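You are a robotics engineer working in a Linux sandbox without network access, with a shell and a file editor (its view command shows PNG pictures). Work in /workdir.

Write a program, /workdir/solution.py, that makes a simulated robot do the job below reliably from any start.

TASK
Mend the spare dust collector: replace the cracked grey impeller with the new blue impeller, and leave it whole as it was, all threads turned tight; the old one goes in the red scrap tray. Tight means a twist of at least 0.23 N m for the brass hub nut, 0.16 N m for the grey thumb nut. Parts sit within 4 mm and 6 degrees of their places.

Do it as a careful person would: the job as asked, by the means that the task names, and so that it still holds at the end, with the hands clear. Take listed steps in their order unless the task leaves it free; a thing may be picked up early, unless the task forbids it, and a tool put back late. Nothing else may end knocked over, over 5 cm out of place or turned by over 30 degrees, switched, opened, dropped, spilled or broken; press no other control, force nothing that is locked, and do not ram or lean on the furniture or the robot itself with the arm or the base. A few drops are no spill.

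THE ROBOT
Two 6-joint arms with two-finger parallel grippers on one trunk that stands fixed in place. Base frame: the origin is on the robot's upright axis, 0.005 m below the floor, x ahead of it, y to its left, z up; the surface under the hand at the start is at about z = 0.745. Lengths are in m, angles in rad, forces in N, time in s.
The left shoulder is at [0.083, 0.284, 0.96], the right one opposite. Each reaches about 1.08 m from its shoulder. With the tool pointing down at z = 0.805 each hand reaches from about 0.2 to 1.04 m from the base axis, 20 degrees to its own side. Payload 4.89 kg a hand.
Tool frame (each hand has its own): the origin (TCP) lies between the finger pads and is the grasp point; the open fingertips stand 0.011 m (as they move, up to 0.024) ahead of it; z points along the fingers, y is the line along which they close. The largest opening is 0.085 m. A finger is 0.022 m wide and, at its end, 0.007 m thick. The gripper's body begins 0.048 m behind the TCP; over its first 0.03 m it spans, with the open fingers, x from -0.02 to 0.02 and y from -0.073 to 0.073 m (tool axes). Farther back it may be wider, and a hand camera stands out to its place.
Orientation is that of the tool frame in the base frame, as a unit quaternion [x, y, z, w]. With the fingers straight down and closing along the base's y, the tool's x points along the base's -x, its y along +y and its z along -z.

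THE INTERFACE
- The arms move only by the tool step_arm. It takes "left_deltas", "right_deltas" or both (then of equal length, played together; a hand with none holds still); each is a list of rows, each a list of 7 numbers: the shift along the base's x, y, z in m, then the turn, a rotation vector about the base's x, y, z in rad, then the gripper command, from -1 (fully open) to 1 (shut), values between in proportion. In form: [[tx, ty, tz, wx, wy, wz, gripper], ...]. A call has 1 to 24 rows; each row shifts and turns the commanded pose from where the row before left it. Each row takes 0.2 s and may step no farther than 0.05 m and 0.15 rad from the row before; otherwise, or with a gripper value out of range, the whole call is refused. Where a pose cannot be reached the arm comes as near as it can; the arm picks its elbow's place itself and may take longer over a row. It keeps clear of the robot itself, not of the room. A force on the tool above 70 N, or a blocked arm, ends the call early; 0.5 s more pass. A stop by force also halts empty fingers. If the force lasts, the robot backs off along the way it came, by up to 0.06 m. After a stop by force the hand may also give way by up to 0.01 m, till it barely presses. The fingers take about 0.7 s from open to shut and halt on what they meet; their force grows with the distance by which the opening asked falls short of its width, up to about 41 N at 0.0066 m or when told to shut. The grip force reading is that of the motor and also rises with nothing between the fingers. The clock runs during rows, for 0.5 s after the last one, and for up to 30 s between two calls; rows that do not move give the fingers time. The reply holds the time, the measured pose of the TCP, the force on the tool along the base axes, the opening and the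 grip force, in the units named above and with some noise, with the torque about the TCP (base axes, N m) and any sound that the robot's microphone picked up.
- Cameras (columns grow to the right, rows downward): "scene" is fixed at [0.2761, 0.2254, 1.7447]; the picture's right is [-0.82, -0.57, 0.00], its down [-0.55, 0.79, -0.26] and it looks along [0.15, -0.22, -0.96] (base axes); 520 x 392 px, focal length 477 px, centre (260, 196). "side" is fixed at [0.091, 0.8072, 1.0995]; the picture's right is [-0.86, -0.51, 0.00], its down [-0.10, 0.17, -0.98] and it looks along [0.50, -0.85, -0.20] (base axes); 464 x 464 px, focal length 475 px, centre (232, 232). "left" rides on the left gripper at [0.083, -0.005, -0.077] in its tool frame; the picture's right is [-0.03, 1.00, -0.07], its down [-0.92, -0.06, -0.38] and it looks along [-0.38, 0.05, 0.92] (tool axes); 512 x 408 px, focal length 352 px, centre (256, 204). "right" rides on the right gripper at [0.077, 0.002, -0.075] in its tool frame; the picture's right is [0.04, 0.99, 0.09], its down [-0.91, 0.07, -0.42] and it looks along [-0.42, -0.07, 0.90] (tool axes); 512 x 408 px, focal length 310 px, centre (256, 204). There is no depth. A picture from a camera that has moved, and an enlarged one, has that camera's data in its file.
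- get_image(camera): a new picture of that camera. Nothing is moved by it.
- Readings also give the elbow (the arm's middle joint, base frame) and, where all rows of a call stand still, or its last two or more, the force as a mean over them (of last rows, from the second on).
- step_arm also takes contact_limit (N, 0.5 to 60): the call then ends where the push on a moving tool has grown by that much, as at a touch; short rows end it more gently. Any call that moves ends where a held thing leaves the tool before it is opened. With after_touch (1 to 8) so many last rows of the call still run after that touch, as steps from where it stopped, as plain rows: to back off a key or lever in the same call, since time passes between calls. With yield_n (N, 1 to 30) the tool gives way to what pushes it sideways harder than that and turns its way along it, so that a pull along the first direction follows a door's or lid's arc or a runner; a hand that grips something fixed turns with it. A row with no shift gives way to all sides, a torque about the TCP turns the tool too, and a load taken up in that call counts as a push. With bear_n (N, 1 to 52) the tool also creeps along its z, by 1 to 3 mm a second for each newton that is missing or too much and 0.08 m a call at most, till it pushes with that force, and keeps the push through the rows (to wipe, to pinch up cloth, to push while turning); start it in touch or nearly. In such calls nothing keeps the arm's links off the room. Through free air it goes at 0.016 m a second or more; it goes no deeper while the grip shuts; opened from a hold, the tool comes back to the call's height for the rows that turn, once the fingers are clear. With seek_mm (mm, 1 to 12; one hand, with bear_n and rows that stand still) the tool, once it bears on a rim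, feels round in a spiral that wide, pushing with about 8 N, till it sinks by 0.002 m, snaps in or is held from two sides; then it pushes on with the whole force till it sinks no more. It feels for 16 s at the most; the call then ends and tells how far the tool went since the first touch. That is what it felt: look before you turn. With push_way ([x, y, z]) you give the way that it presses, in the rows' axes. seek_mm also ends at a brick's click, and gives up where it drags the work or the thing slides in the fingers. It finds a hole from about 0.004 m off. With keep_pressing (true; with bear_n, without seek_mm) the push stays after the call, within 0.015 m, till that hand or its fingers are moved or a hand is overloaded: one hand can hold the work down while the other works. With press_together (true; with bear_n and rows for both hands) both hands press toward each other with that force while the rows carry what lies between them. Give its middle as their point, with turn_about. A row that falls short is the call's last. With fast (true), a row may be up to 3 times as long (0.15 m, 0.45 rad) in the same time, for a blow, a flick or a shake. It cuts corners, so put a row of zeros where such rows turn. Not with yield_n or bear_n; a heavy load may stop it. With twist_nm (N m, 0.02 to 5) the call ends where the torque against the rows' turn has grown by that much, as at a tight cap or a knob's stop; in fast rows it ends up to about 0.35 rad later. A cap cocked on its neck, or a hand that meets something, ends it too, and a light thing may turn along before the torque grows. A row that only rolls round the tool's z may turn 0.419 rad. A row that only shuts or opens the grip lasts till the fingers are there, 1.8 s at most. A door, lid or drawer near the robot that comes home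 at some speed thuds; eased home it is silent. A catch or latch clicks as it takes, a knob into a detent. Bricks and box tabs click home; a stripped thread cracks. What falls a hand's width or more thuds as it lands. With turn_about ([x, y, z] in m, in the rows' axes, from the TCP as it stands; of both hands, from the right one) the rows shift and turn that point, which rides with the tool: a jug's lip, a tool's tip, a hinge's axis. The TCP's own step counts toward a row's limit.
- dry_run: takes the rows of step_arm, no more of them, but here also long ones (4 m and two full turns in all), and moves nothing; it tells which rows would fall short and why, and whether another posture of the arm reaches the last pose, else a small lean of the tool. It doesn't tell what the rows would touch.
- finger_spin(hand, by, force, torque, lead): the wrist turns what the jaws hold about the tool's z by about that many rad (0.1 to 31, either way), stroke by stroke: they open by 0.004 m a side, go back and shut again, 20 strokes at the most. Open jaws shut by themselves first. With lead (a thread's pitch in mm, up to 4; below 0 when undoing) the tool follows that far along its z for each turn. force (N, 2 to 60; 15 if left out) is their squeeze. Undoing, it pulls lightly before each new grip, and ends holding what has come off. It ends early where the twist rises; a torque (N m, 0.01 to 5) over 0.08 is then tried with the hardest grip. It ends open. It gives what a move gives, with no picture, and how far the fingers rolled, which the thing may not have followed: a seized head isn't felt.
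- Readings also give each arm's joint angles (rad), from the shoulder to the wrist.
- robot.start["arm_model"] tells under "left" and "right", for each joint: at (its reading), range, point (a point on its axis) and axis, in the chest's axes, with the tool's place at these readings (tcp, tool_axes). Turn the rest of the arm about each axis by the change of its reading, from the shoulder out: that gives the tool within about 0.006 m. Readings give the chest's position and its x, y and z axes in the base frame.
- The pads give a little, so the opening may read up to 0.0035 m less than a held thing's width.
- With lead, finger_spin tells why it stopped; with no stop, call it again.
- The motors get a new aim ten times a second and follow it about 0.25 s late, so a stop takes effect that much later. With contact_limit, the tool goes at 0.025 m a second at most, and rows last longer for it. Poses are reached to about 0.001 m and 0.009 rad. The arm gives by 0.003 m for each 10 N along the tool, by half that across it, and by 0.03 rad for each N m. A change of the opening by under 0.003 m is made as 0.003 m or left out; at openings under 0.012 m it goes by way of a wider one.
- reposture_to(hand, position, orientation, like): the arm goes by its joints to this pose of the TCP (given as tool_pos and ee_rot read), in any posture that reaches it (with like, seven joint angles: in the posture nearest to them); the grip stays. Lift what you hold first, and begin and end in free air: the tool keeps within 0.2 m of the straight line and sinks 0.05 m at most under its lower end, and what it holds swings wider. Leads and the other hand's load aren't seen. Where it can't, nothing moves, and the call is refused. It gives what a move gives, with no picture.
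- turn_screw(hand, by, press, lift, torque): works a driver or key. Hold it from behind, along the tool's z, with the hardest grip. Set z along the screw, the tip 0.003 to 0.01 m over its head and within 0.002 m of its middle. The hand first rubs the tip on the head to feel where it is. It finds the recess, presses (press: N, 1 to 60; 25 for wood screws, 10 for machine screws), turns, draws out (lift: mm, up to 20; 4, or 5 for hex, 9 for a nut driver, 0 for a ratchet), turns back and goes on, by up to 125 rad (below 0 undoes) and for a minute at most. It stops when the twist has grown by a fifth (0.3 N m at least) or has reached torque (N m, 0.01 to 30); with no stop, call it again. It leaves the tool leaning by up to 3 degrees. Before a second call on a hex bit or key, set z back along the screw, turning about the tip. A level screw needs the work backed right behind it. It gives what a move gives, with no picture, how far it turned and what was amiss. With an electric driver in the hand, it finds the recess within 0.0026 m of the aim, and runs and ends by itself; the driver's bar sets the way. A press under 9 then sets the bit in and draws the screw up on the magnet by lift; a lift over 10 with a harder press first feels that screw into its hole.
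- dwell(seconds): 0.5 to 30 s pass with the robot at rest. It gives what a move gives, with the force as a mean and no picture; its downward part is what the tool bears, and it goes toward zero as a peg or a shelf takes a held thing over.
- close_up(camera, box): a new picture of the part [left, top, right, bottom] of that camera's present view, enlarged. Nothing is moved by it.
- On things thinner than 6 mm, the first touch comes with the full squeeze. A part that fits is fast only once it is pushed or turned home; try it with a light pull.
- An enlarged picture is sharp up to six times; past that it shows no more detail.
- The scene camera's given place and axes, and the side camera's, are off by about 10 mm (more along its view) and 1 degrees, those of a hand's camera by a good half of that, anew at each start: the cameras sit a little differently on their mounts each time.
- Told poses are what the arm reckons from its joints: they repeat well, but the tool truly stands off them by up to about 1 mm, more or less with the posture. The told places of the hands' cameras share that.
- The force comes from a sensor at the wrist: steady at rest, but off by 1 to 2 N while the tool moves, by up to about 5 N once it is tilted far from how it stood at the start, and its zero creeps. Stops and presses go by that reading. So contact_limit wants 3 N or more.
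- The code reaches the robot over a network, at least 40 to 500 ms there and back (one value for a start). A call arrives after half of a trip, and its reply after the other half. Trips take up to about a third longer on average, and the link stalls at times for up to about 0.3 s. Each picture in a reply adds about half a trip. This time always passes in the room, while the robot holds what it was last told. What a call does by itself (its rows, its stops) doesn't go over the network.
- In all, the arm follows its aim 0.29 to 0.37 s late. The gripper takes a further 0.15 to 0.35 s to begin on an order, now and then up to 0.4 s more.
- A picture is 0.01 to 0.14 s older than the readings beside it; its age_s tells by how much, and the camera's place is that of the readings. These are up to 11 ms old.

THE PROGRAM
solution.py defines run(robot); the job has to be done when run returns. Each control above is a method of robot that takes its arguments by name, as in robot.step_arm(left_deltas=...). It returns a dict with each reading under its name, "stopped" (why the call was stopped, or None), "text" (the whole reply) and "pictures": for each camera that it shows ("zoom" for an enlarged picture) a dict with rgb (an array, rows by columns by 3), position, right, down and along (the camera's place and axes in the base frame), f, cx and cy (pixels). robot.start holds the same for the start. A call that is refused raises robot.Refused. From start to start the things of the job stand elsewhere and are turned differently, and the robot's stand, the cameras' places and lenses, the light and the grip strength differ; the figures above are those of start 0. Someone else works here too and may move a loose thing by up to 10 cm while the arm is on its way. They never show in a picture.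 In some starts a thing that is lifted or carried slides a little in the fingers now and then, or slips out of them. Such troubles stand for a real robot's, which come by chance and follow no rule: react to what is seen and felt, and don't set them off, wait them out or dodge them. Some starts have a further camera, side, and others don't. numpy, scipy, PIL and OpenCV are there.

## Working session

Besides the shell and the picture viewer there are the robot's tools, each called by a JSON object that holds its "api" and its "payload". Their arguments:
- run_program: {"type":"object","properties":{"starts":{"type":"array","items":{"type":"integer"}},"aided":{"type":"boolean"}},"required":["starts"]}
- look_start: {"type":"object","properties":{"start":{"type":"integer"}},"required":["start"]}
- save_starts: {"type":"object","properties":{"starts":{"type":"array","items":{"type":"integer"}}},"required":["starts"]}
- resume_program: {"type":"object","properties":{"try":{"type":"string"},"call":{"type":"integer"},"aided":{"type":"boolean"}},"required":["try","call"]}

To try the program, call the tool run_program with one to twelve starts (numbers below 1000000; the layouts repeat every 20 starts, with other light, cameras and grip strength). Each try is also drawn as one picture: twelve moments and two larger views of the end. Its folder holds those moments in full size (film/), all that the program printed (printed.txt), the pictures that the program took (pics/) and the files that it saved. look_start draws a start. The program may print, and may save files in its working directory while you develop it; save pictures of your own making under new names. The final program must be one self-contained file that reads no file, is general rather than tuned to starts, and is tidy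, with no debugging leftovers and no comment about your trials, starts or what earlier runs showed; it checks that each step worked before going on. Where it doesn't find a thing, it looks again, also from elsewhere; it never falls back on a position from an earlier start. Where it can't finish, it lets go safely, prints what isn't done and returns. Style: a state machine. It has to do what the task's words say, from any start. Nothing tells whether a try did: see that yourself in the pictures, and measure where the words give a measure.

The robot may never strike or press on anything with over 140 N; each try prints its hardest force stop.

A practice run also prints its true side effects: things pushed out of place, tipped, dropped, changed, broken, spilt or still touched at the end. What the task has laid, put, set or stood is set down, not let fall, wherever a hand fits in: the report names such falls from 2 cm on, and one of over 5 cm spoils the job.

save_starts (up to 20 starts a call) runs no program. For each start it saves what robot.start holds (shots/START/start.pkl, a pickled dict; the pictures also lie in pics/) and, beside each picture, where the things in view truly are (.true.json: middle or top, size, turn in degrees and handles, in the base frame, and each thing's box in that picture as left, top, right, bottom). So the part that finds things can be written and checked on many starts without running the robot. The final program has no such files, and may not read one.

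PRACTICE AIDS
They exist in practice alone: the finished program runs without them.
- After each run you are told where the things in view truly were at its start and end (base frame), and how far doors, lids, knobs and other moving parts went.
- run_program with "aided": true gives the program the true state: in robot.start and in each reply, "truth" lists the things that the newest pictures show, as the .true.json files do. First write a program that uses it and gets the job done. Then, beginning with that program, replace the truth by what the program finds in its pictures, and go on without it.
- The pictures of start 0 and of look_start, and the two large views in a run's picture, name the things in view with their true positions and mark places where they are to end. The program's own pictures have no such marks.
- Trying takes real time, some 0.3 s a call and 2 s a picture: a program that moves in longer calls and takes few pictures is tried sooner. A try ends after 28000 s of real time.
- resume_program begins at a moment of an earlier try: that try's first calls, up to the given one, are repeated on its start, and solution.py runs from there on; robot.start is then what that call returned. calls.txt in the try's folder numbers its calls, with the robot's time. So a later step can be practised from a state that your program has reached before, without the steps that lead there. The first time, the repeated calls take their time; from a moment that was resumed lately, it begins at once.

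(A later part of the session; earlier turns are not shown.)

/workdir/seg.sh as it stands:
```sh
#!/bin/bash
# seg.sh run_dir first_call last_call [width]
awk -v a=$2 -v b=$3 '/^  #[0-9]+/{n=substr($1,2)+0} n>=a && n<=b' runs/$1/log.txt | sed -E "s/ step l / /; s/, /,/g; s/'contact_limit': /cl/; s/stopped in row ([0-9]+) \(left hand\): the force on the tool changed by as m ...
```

{"api": "run_program", "payload": {"starts": [60,62,63,65,66,68,69,70,71,72,75,78], "aided": true}}

```text
start 60: the program ran to its end; ended at 1401 s after 970 calls; force stops 0; side effects: none; picture: runs/011_start60/film.png
truly, at the start (base frame, m): spare dust collector case middle [0.53, 0.168, 0.797], turned -41.0 degrees; blue impeller middle [0.35, -0.072, 0.755], turned 127.0 degrees; fan guard middle [0.53, 0.168, 0.817], turned -41.0 degrees; pleated filter cassette middle [0.53, 0.168, 0.828], turned -41.0 degrees; padded grille middle [0.53, 0.168, 0.839], turned -41.0 degrees; grey thumb nut middle [0.475, 0.216, 0.845], turned -41.0 degrees; grey thumb nut middle [0.585, 0.12, 0.845], turned -41.0 degrees; red scrap tray top [0.491, -0.174, 0.749], turned 61.0 degrees; leaflet middle [0.79, -0.033, 0.885], turned -92.0 degrees; red scrap tray middle [0.491, -0.174, 0.761], turned -119.0 degrees
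truly, at the end (base frame, m): spare dust collector case middle [0.529, 0.169, 0.797], turned 96.0 degrees; blue impeller middle [0.528, 0.166, 0.778], turned -119.0 degrees; fan guard middle [0.679, 0.33, 0.751], turned -41.0 degrees; pleated filter cassette middle [0.57, 0.49, 0.754], turned -40.0 degrees; padded grille middle [0.43, 0.37, 0.765], turned -41.0 degrees; brass hub nut middle [0.529, 0.169, 0.794], turned 71.0 degrees; grey thumb nut middle [0.381, 0.221, 0.751], turned -72.0 degrees; grey thumb nut middle [0.4, 0.05, 0.751], turned -36.0 degrees; cracked grey impeller middle [0.494, -0.169, 0.76], turned -11.0 degrees; red scrap tray top [0.491, -0.174, 0.749], turned 61.0 degrees
Giving up: too many tries to fit the hub nut

start 62: the program ran to its end; ended at 1772 s after 1073 calls; force stops 0; side effects: none; picture: runs/011_start62/film.png
truly, at the start (base frame, m): spare dust collector case middle [0.518, 0.125, 0.785], turned -99.0 degrees; blue impeller middle [0.493, -0.042, 0.743], turned 65.0 degrees; fan guard middle [0.518, 0.125, 0.805], turned -99.0 degrees; pleated filter cassette middle [0.518, 0.125, 0.816], turned -99.0 degrees; padded grille middle [0.518, 0.125, 0.827], turned -99.0 degrees; grey thumb nut middle [0.53, 0.198, 0.834], turned -99.0 degrees; grey thumb nut middle [0.506, 0.052, 0.834], turned -99.0 degrees; red scrap tray top [0.603, -0.236, 0.737], turned 72.0 degrees; small spray bottle middle [0.663, 0.571, 0.845], turned -168.0 degrees; red scrap tray middle [0.603, -0.236, 0.747], turned -108.0 degrees; leaflet middle [0.787, 0.178, 0.87], turned -93.0 degrees
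truly, at the end (base frame, m): spare dust collector case middle [0.518, 0.125, 0.785], turned -99.0 degrees; blue impeller middle [0.52, 0.127, 0.766], turned 44.0 degrees; fan guard middle [0.518, 0.126, 0.805], turned -99.0 degrees; pleated filter cassette middle [0.517, 0.126, 0.816], turned -100.0 degrees; padded grille middle [0.376, -0.246, 0.752], turned -164.0 degrees; grey thumb nut middle [0.379, 0.171, 0.739], turned -126.0 degrees; grey thumb nut middle [0.359, 0.039, 0.739], turned -112.0 degrees; cracked grey impeller middle [0.599, -0.248, 0.747], turned -71.0 degrees; red scrap tray top [0.603, -0.236, 0.737], turned 72.0 degrees
Setback: the left arm was stopped: stopped in row 11 (left hand): the held thing left the tool; the commanded
Setback: the unit cannot be made out
Setback: the unit cannot be made out
Setback: the unit cannot be made out
Setback: the unit cannot be made out
Setback: the unit cannot be made out
Setback: the unit cannot be made out
Setback: the unit cannot be made out
Giving up: too many tries to fit the grille

start 63: the program ran to its end; ended at 1859 s after 1046 calls; force stops 0; side effects: none; picture: runs/011_start63/film.png
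truly, at the start (base frame, m): spare dust collector case middle [0.477, 0.14, 0.79], turned -131.0 degrees; blue impeller middle [0.367, -0.085, 0.748], turned -42.0 degrees; fan guard middle [0.477, 0.14, 0.81], turned -131.0 degrees; pleated filter cassette middle [0.477, 0.14, 0.821], turned -131.0 degrees; padded grille middle [0.477, 0.14, 0.832], turned -131.0 degrees; grey thumb nut middle [0.525, 0.196, 0.838], turned -131.0 degrees; grey thumb nut middle [0.429, 0.085, 0.838], turned -131.0 degrees; red scrap tray top [0.54, -0.189, 0.742], turned 94.0 degrees; bag of cotton pads middle [0.566, 0.427, 0.838], turned 168.0 degrees; red scrap tray middle [0.54, -0.189, 0.754], turned -86.0 degrees; leaflet middle [0.759, 0.069, 0.874], turned -89.0 degrees; dusting brush middle [0.799, 0.404, 0.798], turned -46.0 degrees
truly, at the end (base frame, m): spare dust collector case middle [0.474, 0.141, 0.79], turned -58.0 degrees; blue impeller middle [0.477, 0.141, 0.771], turned 11.0 degrees; fan guard middle [0.474, 0.141, 0.81], turned -58.0 degrees; pleated filter cassette middle [0.472, 0.141, 0.82], turned -58.0 degrees; padded grille middle [0.474, 0.14, 0.832], turned -57.0 degrees; grey thumb nut middle [0.434, 0.203, 0.838], turned -104.0 degrees; grey thumb nut middle [0.513, 0.079, 0.838], turned 93.0 degrees; cracked grey impeller middle [0.54, -0.191, 0.752], turned -140.0 degrees; red scrap tray top [0.54, -0.189, 0.742], turned 94.0 degrees; polish remover bottle middle [0.477, -0.474, 0.806], turned -23.0 degrees
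Setback: the grille sticks
Setback: the grille did not come to rest where it should
Setback: the fingers did not close on the blue impeller
Setback: the first thumb nut binds on its thread
Setback: the first thumb nut binds on its thread
Setback: the first thumb nut binds on its thread
Setback: the first thumb nut binds on its thread
Setback: the first thumb nut binds on its thread
Setback: the first thumb nut binds on its thread
Setback: the first thumb nut binds on its thread
Giving up: too many tries to fit the first thumb nut

start 65: the program ran to its end; ended at 159 s after 76 calls; force stops 7, the hardest at 128 N; side effects: none; picture: runs/011_start65/film.png
truly, at the start (base frame, m): spare dust collector case middle [0.437, 0.123, 0.786], turned -66.0 degrees; blue impeller middle [0.347, -0.1, 0.742], turned 5.0 degrees; fan guard middle [0.437, 0.123, 0.806], turned -66.0 degrees; pleated filter cassette middle [0.437, 0.123, 0.818], turned -66.0 degrees; padded grille middle [0.437, 0.123, 0.829], turned -66.0 degrees; grey thumb nut middle [0.406, 0.193, 0.837], turned -66.0 degrees; grey thumb nut middle [0.468, 0.052, 0.837], turned -66.0 degrees; red scrap tray top [0.497, -0.24, 0.735], turned 91.0 degrees; leaflet middle [0.699, 0.132, 0.874], turned -88.0 degrees; hand gel pump bottle middle [0.472, 0.473, 0.833], turned -1.0 degrees; red scrap tray middle [0.497, -0.24, 0.747], turned -89.0 degrees; dusting brush middle [0.744, -0.308, 0.791], turned -13.0 degrees
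truly, at the end (base frame, m): spare dust collector case middle [0.437, 0.123, 0.786], turned -66.0 degrees; blue impeller middle [0.347, -0.1, 0.742], turned 5.0 degrees; fan guard middle [0.437, 0.123, 0.806], turned -66.0 degrees; pleated filter cassette middle [0.437, 0.123, 0.818], turned -66.0 degrees; padded grille middle [0.437, 0.123, 0.829], turned -66.0 degrees; grey thumb nut middle [0.406, 0.193, 0.837], turned -66.0 degrees; grey thumb nut middle [0.468, 0.052, 0.837], turned -66.0 degrees; red scrap tray top [0.497, -0.24, 0.735], turned 91.0 degrees; hand gel pump bottle middle [0.472, 0.473, 0.833], turned -1.0 degrees
Setback: the left arm was stopped: stopped in row 4 (left hand): the force on the tool passed its limit at 118
Setback: the left arm was stopped: stopped in row 3 (left hand): the force on the tool passed its limit at 119
Setback: the left arm was stopped: stopped in row 4 (left hand): the force on the tool passed its limit at 128
Setback: the left arm was stopped: stopped in row 4 (left hand): the force on the tool passed its limit at 105
Setback: the left arm was stopped: stopped in row 3 (left hand): the force on the tool passed its limit at 111
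Setback: the left arm was stopped: stopped in row 3 (left hand): the force on the tool passed its limit at 116
Setback: the left arm was stopped: stopped in row 3 (left hand): the force on the tool passed its limit at 111
Giving up: too many tries to take off the first thumb nut

start 66: the program ran to its end; ended at 1333 s after 1001 calls; force stops 0; side effects: none; picture: runs/011_start66/film.png
truly, at the start (base frame, m): spare dust collector case middle [0.498, 0.276, 0.786], turned -70.0 degrees; blue impeller middle [0.533, 0.042, 0.744], turned 143.0 degrees; fan guard middle [0.498, 0.276, 0.806], turned -70.0 degrees; pleated filter cassette middle [0.498, 0.276, 0.817], turned -70.0 degrees; padded grille middle [0.498, 0.276, 0.828], turned -70.0 degrees; grey thumb nut middle [0.472, 0.346, 0.835], turned -70.0 degrees; grey thumb nut middle [0.523, 0.206, 0.835], turned -70.0 degrees; red scrap tray top [0.544, -0.192, 0.737], turned 94.0 degrees; leaflet middle [0.834, 0.1, 0.86], turned -86.0 degrees; red scrap tray middle [0.544, -0.192, 0.748], turned -86.0 degrees
truly, at the end (base frame, m): spare dust collector case middle [0.496, 0.277, 0.786], turned 12.0 degrees; blue impeller middle [0.494, 0.275, 0.766], turned -132.0 degrees; fan guard middle [0.69, 0.4, 0.739], turned -70.0 degrees; pleated filter cassette middle [0.37, 0.041, 0.742], turned -70.0 degrees; padded grille middle [0.42, 0.471, 0.753], turned -69.0 degrees; brass hub nut middle [0.496, 0.277, 0.783], turned 90.0 degrees; grey thumb nut middle [0.37, 0.199, 0.739], turned -57.0 degrees; grey thumb nut middle [0.34, 0.279, 0.739], turned -39.0 degrees; cracked grey impeller middle [0.548, -0.201, 0.747], turned -69.0 degrees; red scrap tray top [0.544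, -0.192, 0.737], turned 94.0 degrees; small spray bottle middle [0.503, -0.48, 0.845], turned 169.0 degrees
Setback: the first thumb nut cannot be made out
Giving up: too many tries to fit the hub nut

start 68: the program ran to its end; ended at 869 s after 401 calls; force stops 0; side effects: none; picture: runs/011_start68/film.png
truly, at the start (base frame, m): spare dust collector case middle [0.474, 0.152, 0.793], turned -87.0 degrees; blue impeller middle [0.5, -0.027, 0.75], turned 104.0 degrees; fan guard middle [0.474, 0.152, 0.814], turned -87.0 degrees; pleated filter cassette middle [0.474, 0.152, 0.825], turned -87.0 degrees; padded grille middle [0.474, 0.152, 0.837], turned -87.0 degrees; grey thumb nut middle [0.471, 0.229, 0.844], turned -87.0 degrees; grey thumb nut middle [0.478, 0.076, 0.844], turned -87.0 degrees; red scrap tray top [0.481, -0.298, 0.743], turned 112.0 degrees; hand gel pump bottle middle [0.698, 0.293, 0.841], turned -117.0 degrees; small spray bottle middle [0.553, 0.43, 0.851], turned -94.0 degrees; leaflet middle [0.787, -0.084, 0.872], turned -84.0 degrees; red scrap tray middle [0.481, -0.298, 0.753], turned -68.0 degrees
truly, at the end (base frame, m): spare dust collector case middle [0.473, 0.152, 0.793], turned -87.0 degrees; blue impeller middle [0.5, -0.027, 0.75], turned 104.0 degrees; fan guard middle [0.71, 0.539, 0.745], turned -88.0 degrees; pleated filter cassette middle [0.47, 0.551, 0.748], turned -88.0 degrees; padded grille middle [0.39, 0.36, 0.759], turned -87.0 degrees; brass hub nut middle [0.473, 0.152, 0.79], turned -87.0 degrees; grey thumb nut middle [0.331, 0.141, 0.745], turned -106.0 degrees; grey thumb nut middle [0.33, 0.07, 0.745], turned -88.0 degrees; cracked grey impeller middle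 [0.473, 0.149, 0.773], turned -87.0 degrees; red scrap tray top [0.481, -0.298, 0.743], turned 112.0 degrees
Setback: the hub nut is nowhere to be seen
Setback: the hub nut is nowhere to be seen
Setback: the hub nut is nowhere to be seen
Setback: the hub nut is nowhere to be seen
Setback: the hub nut is nowhere to be seen
Setback: the hub nut is nowhere to be seen
Setback: the hub nut is nowhere to be seen
Giving up: too many tries to take off the hub nut

start 69: the program ran to its end; ended at 1210 s after 821 calls; force stops 0; side effects: none; picture: runs/011_start69/film.png
truly, at the start (base frame, m): spare dust collector case middle [0.424, 0.166, 0.786], turned -71.0 degrees; blue impeller middle [0.377, -0.069, 0.743], turned -142.0 degrees; fan guard middle [0.424, 0.166, 0.807], turned -71.0 degrees; pleated filter cassette middle [0.424, 0.166, 0.818], turned -71.0 degrees; padded grille middle [0.424, 0.166, 0.829], turned -71.0 degrees; grey thumb nut middle [0.4, 0.237, 0.836], turned -71.0 degrees; grey thumb nut middle [0.448, 0.094, 0.836], turned -71.0 degrees; red scrap tray top [0.564, -0.205, 0.736], turned 102.0 degrees; bag of cotton pads middle [0.658, 0.538, 0.832], turned 173.0 degrees; red scrap tray middle [0.564, -0.205, 0.747], turned -78.0 degrees; leaflet middle [0.779, 0.159, 0.863], turned -70.0 degrees
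truly, at the end (base frame, m): spare dust collector case middle [0.423, 0.166, 0.786], turned 3.0 degrees; blue impeller middle [0.424, 0.163, 0.766], turned -69.0 degrees; fan guard middle [0.423, 0.165, 0.807], turned 2.0 degrees; pleated filter cassette middle [0.422, 0.165, 0.818], turned 2.0 degrees; padded grille middle [0.406, 0.162, 0.84], turned 1.0 degrees; grey thumb nut middle [0.299, 0.069, 0.739], turned -45.0 degrees; grey thumb nut middle [0.559, 0.401, 0.739], turned -28.0 degrees; cracked grey impeller middle [0.557, -0.203, 0.747], turned -61.0 degrees; red scrap tray top [0.564, -0.205, 0.736], turned 102.0 degrees
Setback: the grille does not go onto its seat
Setback: the grille slipped out of the fingers
Setback: the grille does not go onto its seat
Giving up: there is no room on the table for the grille

start 70: the program ran to its end; ended at 1663 s after 1067 calls; force stops 0; side effects: none; picture: runs/011_start70/film.png
truly, at the start (base frame, m): spare dust collector case middle [0.517, 0.214, 0.802], turned -143.0 degrees; blue impeller middle [0.348, -0.059, 0.76], turned -166.0 degrees; fan guard middle [0.517, 0.214, 0.822], turned -143.0 degrees; pleated filter cassette middle [0.517, 0.214, 0.833], turned -143.0 degrees; padded grille middle [0.517, 0.214, 0.844], turned -143.0 degrees; grey thumb nut middle [0.576, 0.259, 0.851], turned -143.0 degrees; grey thumb nut middle [0.457, 0.169, 0.851], turned -143.0 degrees; red scrap tray top [0.56, -0.147, 0.754], turned 43.0 degrees; hand gel pump bottle middle [0.553, 0.475, 0.852], turned -97.0 degrees; bag of cotton pads middle [0.632, 0.622, 0.849], turned -102.0 degrees; dusting brush middle [0.74, 0.528, 0.81], turned 141.0 degrees; red scrap tray middle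 [0.56, -0.147, 0.765], turned -137.0 degrees; leaflet middle [0.758, 0.181, 0.882], turned -95.0 degrees
truly, at the end (base frame, m): spare dust collector case middle [0.516, 0.214, 0.802], turned -143.0 degrees; fan guard middle [0.517, 0.215, 0.822], turned -143.0 degrees; pleated filter cassette middle [0.517, 0.215, 0.833], turned -143.0 degrees; padded grille middle [0.337, -0.138, 0.769], turned -180.0 degrees; grey thumb nut middle [0.39, 0.14, 0.756], turned -104.0 degrees; grey thumb nut middle [0.43, 0.079, 0.756], turned -91.0 degrees; cracked grey impeller middle [0.557, -0.15, 0.764], turned -101.0 degrees; red scrap tray top [0.56, -0.147, 0.754], turned 43.0 degrees; hand gel pump bottle middle [0.553, 0.475, 0.852], turned -97.0 degrees
Setback: the unit cannot be made out
Setback: the unit cannot be made out
Setback: the unit cannot be made out
Setback: the unit cannot be made out
Setback: the unit cannot be made out
Setback: the unit cannot be made out
Setback: the unit cannot be made out
Giving up: too many tries to fit the grille

start 71: the program ran to its end; ended at 338 s after 203 calls; force stops 0; side effects: none; picture: runs/011_start71/film.png
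truly, at the start (base frame, m): spare dust collector case middle [0.459, 0.318, 0.799], turned -35.0 degrees; blue impeller middle [0.41, 0.052, 0.755], turned -50.0 degrees; fan guard middle [0.459, 0.318, 0.82], turned -35.0 degrees; pleated filter cassette middle [0.459, 0.318, 0.831], turned -35.0 degrees; padded grille middle [0.459, 0.318, 0.843], turned -35.0 degrees; grey thumb nut middle [0.396, 0.363, 0.85], turned -35.0 degrees; grey thumb nut middle [0.523, 0.273, 0.85], turned -35.0 degrees; red scrap tray top [0.506, -0.146, 0.747], turned 119.0 degrees; small spray bottle middle [0.471, 0.629, 0.856], turned 58.0 degrees; leaflet middle [0.724, 0.006, 0.867], turned -88.0 degrees; red scrap tray middle [0.506, -0.146, 0.758], turned -61.0 degrees
truly, at the end (base frame, m): spare dust collector case middle [0.459, 0.318, 0.799], turned -35.0 degrees; blue impeller middle [0.41, 0.052, 0.755], turned -50.0 degrees; fan guard middle [0.459, 0.318, 0.82], turned -35.0 degrees; pleated filter cassette middle [0.459, 0.318, 0.831], turned -35.0 degrees; padded grille middle [0.459, 0.318, 0.843], turned -35.0 degrees; grey thumb nut middle [0.396, 0.363, 0.85], turned -35.0 degrees; grey thumb nut middle [0.523, 0.273, 0.85], turned -35.0 degrees; red scrap tray top [0.506, -0.146, 0.747], turned 119.0 degrees; small spray bottle middle [0.471, 0.629, 0.856], turned 58.0 degrees
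Setback: the fingers did not find the grille
Setback: the fingers did not find the grille
Setback: the fingers did not find the grille
Setback: the fingers did not find the grille
Setback: the fingers did not find the grille
Setback: the fingers did not find the grille
Setback: the fingers did not find the grille
Giving up: too many tries to take off the first thumb nut

start 72: the program ran to its end; ended at 1400 s after 815 calls; force stops 0; side effects: none; picture: runs/011_start72/film.png
truly, at the start (base frame, m): spare dust collector case middle [0.538, 0.224, 0.795], turned -90.0 degrees; blue impeller middle [0.424, 0.043, 0.753], turned 107.0 degrees; fan guard middle [0.538, 0.224, 0.815], turned -90.0 degrees; pleated filter cassette middle [0.538, 0.224, 0.825], turned -90.0 degrees; padded grille middle [0.538, 0.224, 0.836], turned -90.0 degrees; grey thumb nut middle [0.538, 0.297, 0.843], turned -90.0 degrees; grey thumb nut middle [0.537, 0.15, 0.843], turned -90.0 degrees; red scrap tray top [0.387, -0.156, 0.747], turned 94.0 degrees; polish remover bottle middle [0.701, 0.512, 0.811], turned 164.0 degrees; red scrap tray middle [0.387, -0.156, 0.758], turned -86.0 degrees
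truly, at the end (base frame, m): spare dust collector case middle [0.538, 0.224, 0.795], turned -90.0 degrees; blue impeller middle [0.539, 0.226, 0.776], turned 53.0 degrees; fan guard middle [0.538, 0.223, 0.815], turned -90.0 degrees; pleated filter cassette middle [0.537, 0.223, 0.825], turned -90.0 degrees; padded grille middle [0.342, -0.117, 0.786], turned -178.0 degrees; grey thumb nut middle [0.561, 0.074, 0.749], turned -93.0 degrees; grey thumb nut middle [0.62, 0.051, 0.749], turned -77.0 degrees; cracked grey impeller middle [0.389, -0.158, 0.757], turned -69.0 degrees; red scrap tray top [0.388, -0.157, 0.747], turned 94.0 degrees
Setback: the left arm was stopped: stopped in row 21 (left hand): the held thing left the tool; the commanded
Setback: the unit cannot be made out
Setback: the grille did not come to rest where it should
Setback: the grille did not come to rest where it should
Setback: the grille did not come to rest where it should
Setback: the left arm was stopped: stopped in row 6 (left hand): the held thing left the tool; the commanded p
Setback: the unit cannot be made out
Setback: the unit cannot be made out
Giving up: too many tries to fit the grille

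start 75: the program ran to its end; ended at 515 s after 272 calls; force stops 0; side effects: none; picture: runs/011_start75/film.png
truly, at the start (base frame, m): spare dust collector case middle [0.833, 0.166, 0.791], turned -158.0 degrees; blue impeller middle [0.745, -0.154, 0.747], turned 53.0 degrees; fan guard middle [0.833, 0.166, 0.812], turned -158.0 degrees; pleated filter cassette middle [0.833, 0.166, 0.823], turned -158.0 degrees; padded grille middle [0.833, 0.166, 0.834], turned -158.0 degrees; grey thumb nut middle [0.904, 0.196, 0.842], turned -158.0 degrees; grey thumb nut middle [0.762, 0.137, 0.842], turned -158.0 degrees; red scrap tray top [0.903, -0.158, 0.741], turned 90.0 degrees
truly, at the end (base frame, m): spare dust collector case middle [0.829, 0.168, 0.791], turned -157.0 degrees; blue impeller middle [0.745, -0.154, 0.747], turned 53.0 degrees; fan guard middle [0.929, 0.54, 0.743], turned -158.0 degrees; pleated filter cassette middle [0.748, 0.67, 0.745], turned -158.0 degrees; padded grille middle [0.77, 0.37, 0.757], turned -157.0 degrees; brass hub nut middle [0.94, 0.351, 0.742], turned -156.0 degrees; grey thumb nut middle [0.7, 0.101, 0.743], turned -125.0 degrees; grey thumb nut middle [0.772, -0.01, 0.743], turned -123.0 degrees; cracked grey impeller middle [0.827, 0.167, 0.771], turned -157.0 degrees; red scrap tray top [0.903, -0.158, 0.741], turned 90.0 degrees
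Giving up: there is no room on the table for the cracked impeller

start 78: the program ran to its end; ended at 1279 s after 996 calls; force stops 1, the hardest at 70 N; side effects: none; picture: runs/011_start78/film.png
truly, at the start (base frame, m): spare dust collector case middle [0.423, 0.149, 0.788], turned -59.0 degrees; blue impeller middle [0.382, -0.114, 0.744], turned 84.0 degrees; fan guard middle [0.423, 0.149, 0.809], turned -59.0 degrees; pleated filter cassette middle [0.423, 0.149, 0.82], turned -59.0 degrees; padded grille middle [0.423, 0.149, 0.832], turned -59.0 degrees; grey thumb nut middle [0.383, 0.214, 0.839], turned -59.0 degrees; grey thumb nut middle [0.463, 0.083, 0.839], turned -59.0 degrees; red scrap tray top [0.57, -0.147, 0.737], turned 107.0 degrees; red scrap tray middle [0.57, -0.147, 0.748], turned -73.0 degrees; dusting brush middle [0.565, 0.3, 0.794], turned 57.0 degrees; leaflet middle [0.81, 0.162, 0.875], turned -82.0 degrees
truly, at the end (base frame, m): spare dust collector case middle [0.421, 0.151, 0.788], turned 119.0 degrees; blue impeller middle [0.42, 0.148, 0.768], turned -95.0 degrees; fan guard middle [0.599, 0.461, 0.74], turned -58.0 degrees; pleated filter cassette middle [0.33, 0.571, 0.742], turned -59.0 degrees; padded grille middle [0.39, 0.385, 0.754], turned -58.0 degrees; brass hub nut middle [0.421, 0.151, 0.785], turned 138.0 degrees; grey thumb nut middle [0.32, 0.03, 0.74], turned -17.0 degrees; grey thumb nut middle [0.51, -0.011, 0.74], turned -1.0 degrees; cracked grey impeller middle [0.576, -0.151, 0.748], turned -55.0 degrees; red scrap tray top [0.57, -0.147, 0.737], turned 107.0 degrees
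Giving up: too many tries to fit the hub nut
```

```bash
cd /workdir
./seg.sh 011_start65 1 32 200 | grep -v "  T "; ./seg.sh 011_start71 20 28 200 | grep -v "  T "; grep -m2 "T padded" runs/011_start71/log.txt
```

```text
  #1 2 n1 d[0.0,0.0,31.4] w0.00  [0.6687,0.3667,1.122] y0.0 t0.0 F [-0.2,0.2,-0.3] T [-0.04,-0.02,-0.02] g 0.0853 0.0 
  #2 4 n11 d[-348.6,313.2,0.0] w0.00  [0.319,0.6794,1.1218] y0.0 t0.3 F [-0.5,-0.1,0.1] T [0.01,-0.07,-0.01] g 0.0853 0.0 
  #3 5 step r n1 d[0.0,0.0,41.1] w0.00  [0.5475,-0.1206,1.1222] y0.0 t0.2 F [-0.5,0.7,0.0] T [-0.1,-0.08,-0.01] g 0.0853 0.0 
  #4 9 step r n14 d[-227.4,-559.6,0.0] w0.00  [0.3205,-0.6808,1.1217] y0.0 t0.2 F [-0.3,0.4,0.3] T [-0.05,-0.02,-0.01] g 0.0853 0.0 
  #5 pic scene
    fit grille #5 dof4 [0.4365 0.1384 0.8398] yaw -65.0 tilt 0.0 sc 1.030 sup 0.79 paint 1.00 share 1.00 moved [-7.7 -4.3 21.4]
    fit grille #5 dof4 [0.4187 0.1301 0.8406] yaw -65.1 tilt 0.0 sc 1.030 sup 0.73 paint 0.90 share 1.00 moved [-10.6  -5.1  22.2]
    fit grille #5 dof4 [0.3357 0.091  0.8403] yaw 115.3 tilt 0.0 sc 1.030 sup 0.40 paint 1.00 share 1.00 moved [-3.5 -4.3 21.9]
    fit grille #5 dof4 [0.4435 0.1095 0.8103] yaw -61.8 tilt 0.0 sc 1.030 sup 0.68 paint 0.80 share 1.00 moved [ 1.7 -0.7 -8.1]
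  #6 11 n1 d[0.0,0.0,0.0] w0.00  [0.3196,0.68,1.1221] y0.0 t0.0 F [-0.2,-0.2,-0.3] T [0.02,0.0,-0.03] g 0.0853 0.0 
  #7 12 n1 d[0.0,0.0,0.0] w0.00  [0.3196,0.68,1.1222] y0.0 t0.0 F [-0.1,-0.2,-0.2] T [0.02,0.01,-0.02] g 0.0853 0.0 
STATE measure_unit take off first thumb nut t=12 call=7 cpu=1
  #8 13 n3 d[0.0,0.0,0.0] w1.16  [0.3196,0.6799,1.1222] y66.7 t0.0 F [-0.2,0.0,0.0] T [0.0,-0.01,0.0] g 0.0853 0.1 
  #9 17 n14 d[116.5,-541.6,-14.5] w-1.51  [0.4364,0.1372,1.1077] y-20.4 t0.0 F [-0.4,0.4,-0.1] T [-0.07,-0.03,0.01] g 0.0853 0.0 
  #10 pic left
  #11 21 n3 d[35.1,64.2,-39.8] w-0.02  [0.4718,0.2023,1.0679] y-20.9 t0.1 F [-0.5,-0.3,-0.2] T [0.02,-0.09,-0.02] g 0.0853 0.2 
  #12 pic left
  #13 24 n1 d[0.0,0.0,0.0] w0.34  [0.4718,0.2021,1.068] y-1.3 t0.1 F [-0.7,-0.1,0.3] T [-0.02,-0.08,0.0] g 0.0853 0.1 
  #14 26 n5 d[-55.0,-147.8,0.0] w-0.34  [0.4169,0.0544,1.0681] y-21.0 t0.1 F [-0.4,0.2,-0.1] T [-0.06,-0.02,-0.02] g 0.0853 0.0 
  #15 pic left
  #16 29 n5 d[0.0,0.0,0.0] w-1.87  [0.4171,0.0545,1.0682] y-127.9 t0.2 F [-0.3,0.2,-0.1] T [-0.05,-0.02,0.0] g 0.0853 0.0 
  #17 31 n4 d[26.5,70.9,-69.6] w0.16  [0.4434,0.1255,0.9979] y-118.7 t0.1 F [-0.7,-0.2,-0.1] T [0.0,-0.1,0.02] g 0.0853 0.0 
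  #18 pic left
  #19 36 n9 d[0.0,0.0,0.0] w3.40  [0.4434,0.1254,0.9979] y76.2 t0.3 F [-0.7,-0.3,-0.2] T [0.02,-0.1,-0.01] g 0.0853 0.1 
  #20 37 n2 d[-2.7,-9.9,0.0] w-0.02  [0.441,0.1153,0.9979] y75.0 t0.3 F [-0.3,0.6,-0.3] T [-0.11,-0.01,0.02] g 0.0853 0.0 
  #21 pic left
  #22 40 n5 d[0.0,0.0,0.0] w-1.70  [0.4408,0.1154,0.9978] y-22.5 t0.2 F [-0.3,0.2,0.0] T [-0.02,-0.02,0.02] g 0.0853 0.2 
  #23 41 n2 d[-7.6,13.5,-29.8] w0.02  [0.4335,0.1285,0.9686] y-21.4 t0.2 F [-0.6,-0.3,0.2] T [0.03,-0.07,0.03] g 0.0853 0.0 
  #24 pic left
    fit grille #10 dof11 [0.4375 0.1231 0.8022] yaw -66.4 tilt 0.0 sc 1.058 sup 0.90 paint 1.00 share 0.98 moved [ 0.   0.  -0.2]
  #25 45 n1 d[0.0,0.0,0.0] w0.00  [0.4334,0.1285,0.9687] y-21.4 t0.2 F [-0.6,-0.3,0.1] T [0.03,-0.08,0.02] g 0.0204 0.1 
  #26 47 n3 d[18.3,-0.2,-106.0] w0.00  [0.4515,0.1286,0.8626] y-21.4 t0.3 F [-0.9,0.2,0.1] T [-0.05,-0.13,0.0] g 0.0204 0.1 
  #27 49 n16 d[0.0,0.0,-30.0] w-0.00 {cl3.0} [0.4514,0.1286,0.8541] y-21.4 t0.2 F [-0.8,0.1,0.5] T [-0.01,-0.07,0.02] g 0.0204 0.1 TOUCH 6
  #28 50 n2 d[-0.2,0.5,73.2] w0.00  [0.4513,0.1294,0.9277] y-21.4 t0.4 F [-0.3,0.4,-0.5] T [-0.08,-0.03,-0.02] g 0.0204 0.1 
    fit grille #10 dof11 [0.4375 0.1231 0.8089] yaw -66.4 tilt 0.0 sc 1.058 sup 0.90 paint 1.00 share 0.98 moved [ 0.  0. -0.]
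STATE chart_table take off first thumb nut t=50 call=28 cpu=13
  #29 52 n1 d[0.0,0.0,0.0] w0.00  [0.4509,0.1291,0.9275] y-21.4 t0.3 F [-0.1,0.3,-0.2] T [-0.06,0.01,-0.02] g 0.0853 0.1 
  #30 53 n1 d[0.0,0.0,0.0] w0.40  [0.4509,0.129,0.9275] y1.5 t0.3 F [-0.7,0.1,-0.4] T [-0.04,-0.06,-0.01] g 0.0853 0.0 
  #31 54 n6 d[-13.7,-6.0,183.1] w-0.02  [0.4374,0.1231,1.1106] y0.3 t0.3 F [-0.8,0.1,-0.4] T [-0.02,-0.09,0.0] g 0.0853 0.0 
  #32 pic left
  #20 34 n2 d[0.7,14.5,0.0] w0.04  [0.454,0.3243,0.9981] y103.4 t0.3 F [-0.7,-0.2,0.1] T [0.01,-0.1,0.0] g 0.0851 0.2 
  #21 pic left
  #22 38 n5 d[0.0,0.0,0.0] w-1.70  [0.4537,0.325,0.998] y5.8 t0.3 F [-0.6,0.1,0.5] T [-0.02,-0.09,0.0] g 0.0851 0.1 
  #23 39 n2 d[11.0,-10.4,-29.8] w-0.03  [0.4649,0.3145,0.9688] y4.2 t0.3 F [-0.6,0.8,0.8] T [-0.11,-0.06,-0.01] g 0.0851 0.1 
  #24 pic left
    fit grille #10 dof11 [0.4592 0.319  0.8406] yaw -35.4 tilt 0.0 sc 1.063 sup 0.93 paint 1.00 share 1.00 moved [ 0.1  0.1 -0.3]
  #25 43 n1 d[0.0,0.0,0.0] w0.00  [0.465,0.3146,0.9688] y4.2 t0.3 F [-0.5,1.0,1.1] T [-0.14,-0.05,-0.02] g 0.0196 0.1 
  #26 44 n2 d[2.6,16.7,-67.4] w-0.00  [0.4677,0.331,0.9004] y4.2 t0.2 F [-0.1,0.9,1.2] T [-0.14,0.0,0.0] g 0.0196 0.1 
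  #27 48 n16 d[0.0,0.0,-30.0] w0.00 {cl3.0} [0.4675,0.3308,0.8701] y4.2 t0.3 F [-0.3,1.1,0.6] T [-0.17,-0.04,0.0] g 0.0196 0.0 
Setback: the fingers did not find the grille
STATE recover take off first thumb nut t=48 call=27 cpu=14
  #28 51 n11 d[0.0,0.0,40.0] w0.00 {cl8} [0.4673,0.3309,0.9098] y4.2 t0.3 F [-0.7,0.5,0.1] T [-0.07,-0.1,0.0] g 0.0196 0.1 
STATE survey take off first thumb nut t=51 call=28 cpu=14
      T padded grille [0.459, 0.318, 0.843] -35.0 0 [0.822, 0.864]
```

```bash
cd /workdir && ./seg.sh 011_start65 45 54 330 | grep -v -E "  T |fit"; grep -B6 -A3 "passed its limit" runs/011_start78/log.txt | cut -c1-260; python3 tmap.py - $(cd runs; ls -d 011* | grep -v 71)
```

```text
  #45 79 n15 d[0.0,-600.0,0.0] w-1.09  [0.4888,-0.162,1.1098] y2.5 t0.2 F [-0.6,0.2,-0.5] T [-0.05,-0.06,0.0] g 0.0853 0.0 
  #46 pic left
  #47 pic scene
STATE inspect take off first thumb nut t=79 call=47 cpu=31
  #48 98 n1 d[0.0,0.0,0.0] w0.00  [0.4889,-0.1618,1.1099] y2.5 t0.2 F [-0.8,0.2,-0.5] T [-0.04,-0.1,-0.01] g 0.0344 0.1 
  #49 101 n11 d[-81.0,371.0,-178.0] w0.41  [0.4077,0.2092,0.9321] y25.8 t0.2 F [-0.7,0.3,-0.1] T [-0.05,-0.1,0.01] g 0.0344 0.1 
  #50 pic left
  #51 105 n3 d[0.0,0.0,93.0] w0.00  [0.4075,0.2091,1.0249] y25.7 t0.1 F [-0.5,0.5,-0.6] T [-0.07,-0.06,-0.01] g 0.0344 0.0 
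  #52 106 n4 d[0.0,0.0,0.0] w-1.35  [0.4076,0.2092,1.0248] y-51.6 t0.1 F [-0.8,0.4,-0.6] T [-0.09,-0.1,-0.03] g 0.0344 0.1 
  #53 109 n8 d[301.7,129.3,0.0] w0.30  [0.7098,0.339,1.0258] y-33.9 t0.4 F [-1.0,0.1,0.0] T [-0.03,-0.12,0.0] g 0.0344 0.1 
  #54 110 n6 d[0.0,0.0,-192.7] w-0.00  [0.7088,0.3388,0.8326] y-33.9 t0.3 F [-0.6,0.5,-0.2] T [-0.09,-0.06,0.0] g 0.0344 0.1 
  #185 352 step l n1 d[0.0, 0.0, 0.0] w0.00  [0.4243, 0.1496, 0.8439] y30.0 t0.3 F [0.4, 0.4, 0.4] T [-0.04, 0.06, -0.02] g 0.01 92.5 
  #186 353 step l n3 d[0.0, 0.0, 10.2] w0.00 {'contact_limit': 7} [0.4243, 0.1495, 0.8537] y30.0 t0.3 F [0.4, 0.1, -0.8] T [0.0, 0.07, -0.01] g 0.0096 92.6 
STATE lay_down take off filter t=353 call=186 cpu=31
  #187 354 step l n1 d[0.0, 0.0, 36.7] w0.00  [0.4231, 0.1493, 0.8903] y30.0 t0.3 F [0.4, 0.1, -0.4] T [-0.01, 0.06, -0.01] g 0.0096 93.0 
  #188 357 step l n10 d[-94.0, 420.7, 0.0] w0.01  [0.3298, 0.5703, 0.89] y30.9 t0.4 F [0.5, -0.4, -0.2] T [0.06, 0.06, -0.01] g 0.0096 92.7 
  #189 362 step l n23 d[0.0, 0.0, -112.5] w0.00 {'contact_limit': 5} [0.33, 0.5709, 0.7779] y30.9 t0.3 F [0.1, 0.1, 0.2] T [-0.02, 0.01, 0.0] g 0.0096 92.7 
  #190 364 step l n7 d[0.0, 0.0, -20.0] w0.00 {'contact_limit': 3.0} [0.3301, 0.571, 0.766] y30.9 t0.3 F [-1.9, -3.6, 14.5] T [0.47, -0.57, -0.2] g 0.01 92.9 stops so far: 1, the hardest at 70 N | stopped in row 6 (left hand): the force on the tool passed its 
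  #191 365 step l n1 d[0.0, 0.0, 0.0] w0.00  [0.3298, 0.5708, 0.766] y30.9 t0.4 F [0.4, 0.1, -0.2] T [0.0, 0.05, 0.0] g 0.0144 0.5 stops so far: 1, the hardest at 70 N
STATE inspect take off filter t=365 call=191 cpu=31
  #192 367 step l n4 d[-0.2, -0.1, 120.0] w0.01  [0.3294, 0.5702, 0.886] y31.3 t0.2 F [0.7, 0.5, -0.6] T [-0.07, 0.1, -0.02] g 0.0144 0.0 stops so far: 1, the hardest at 70 N
```

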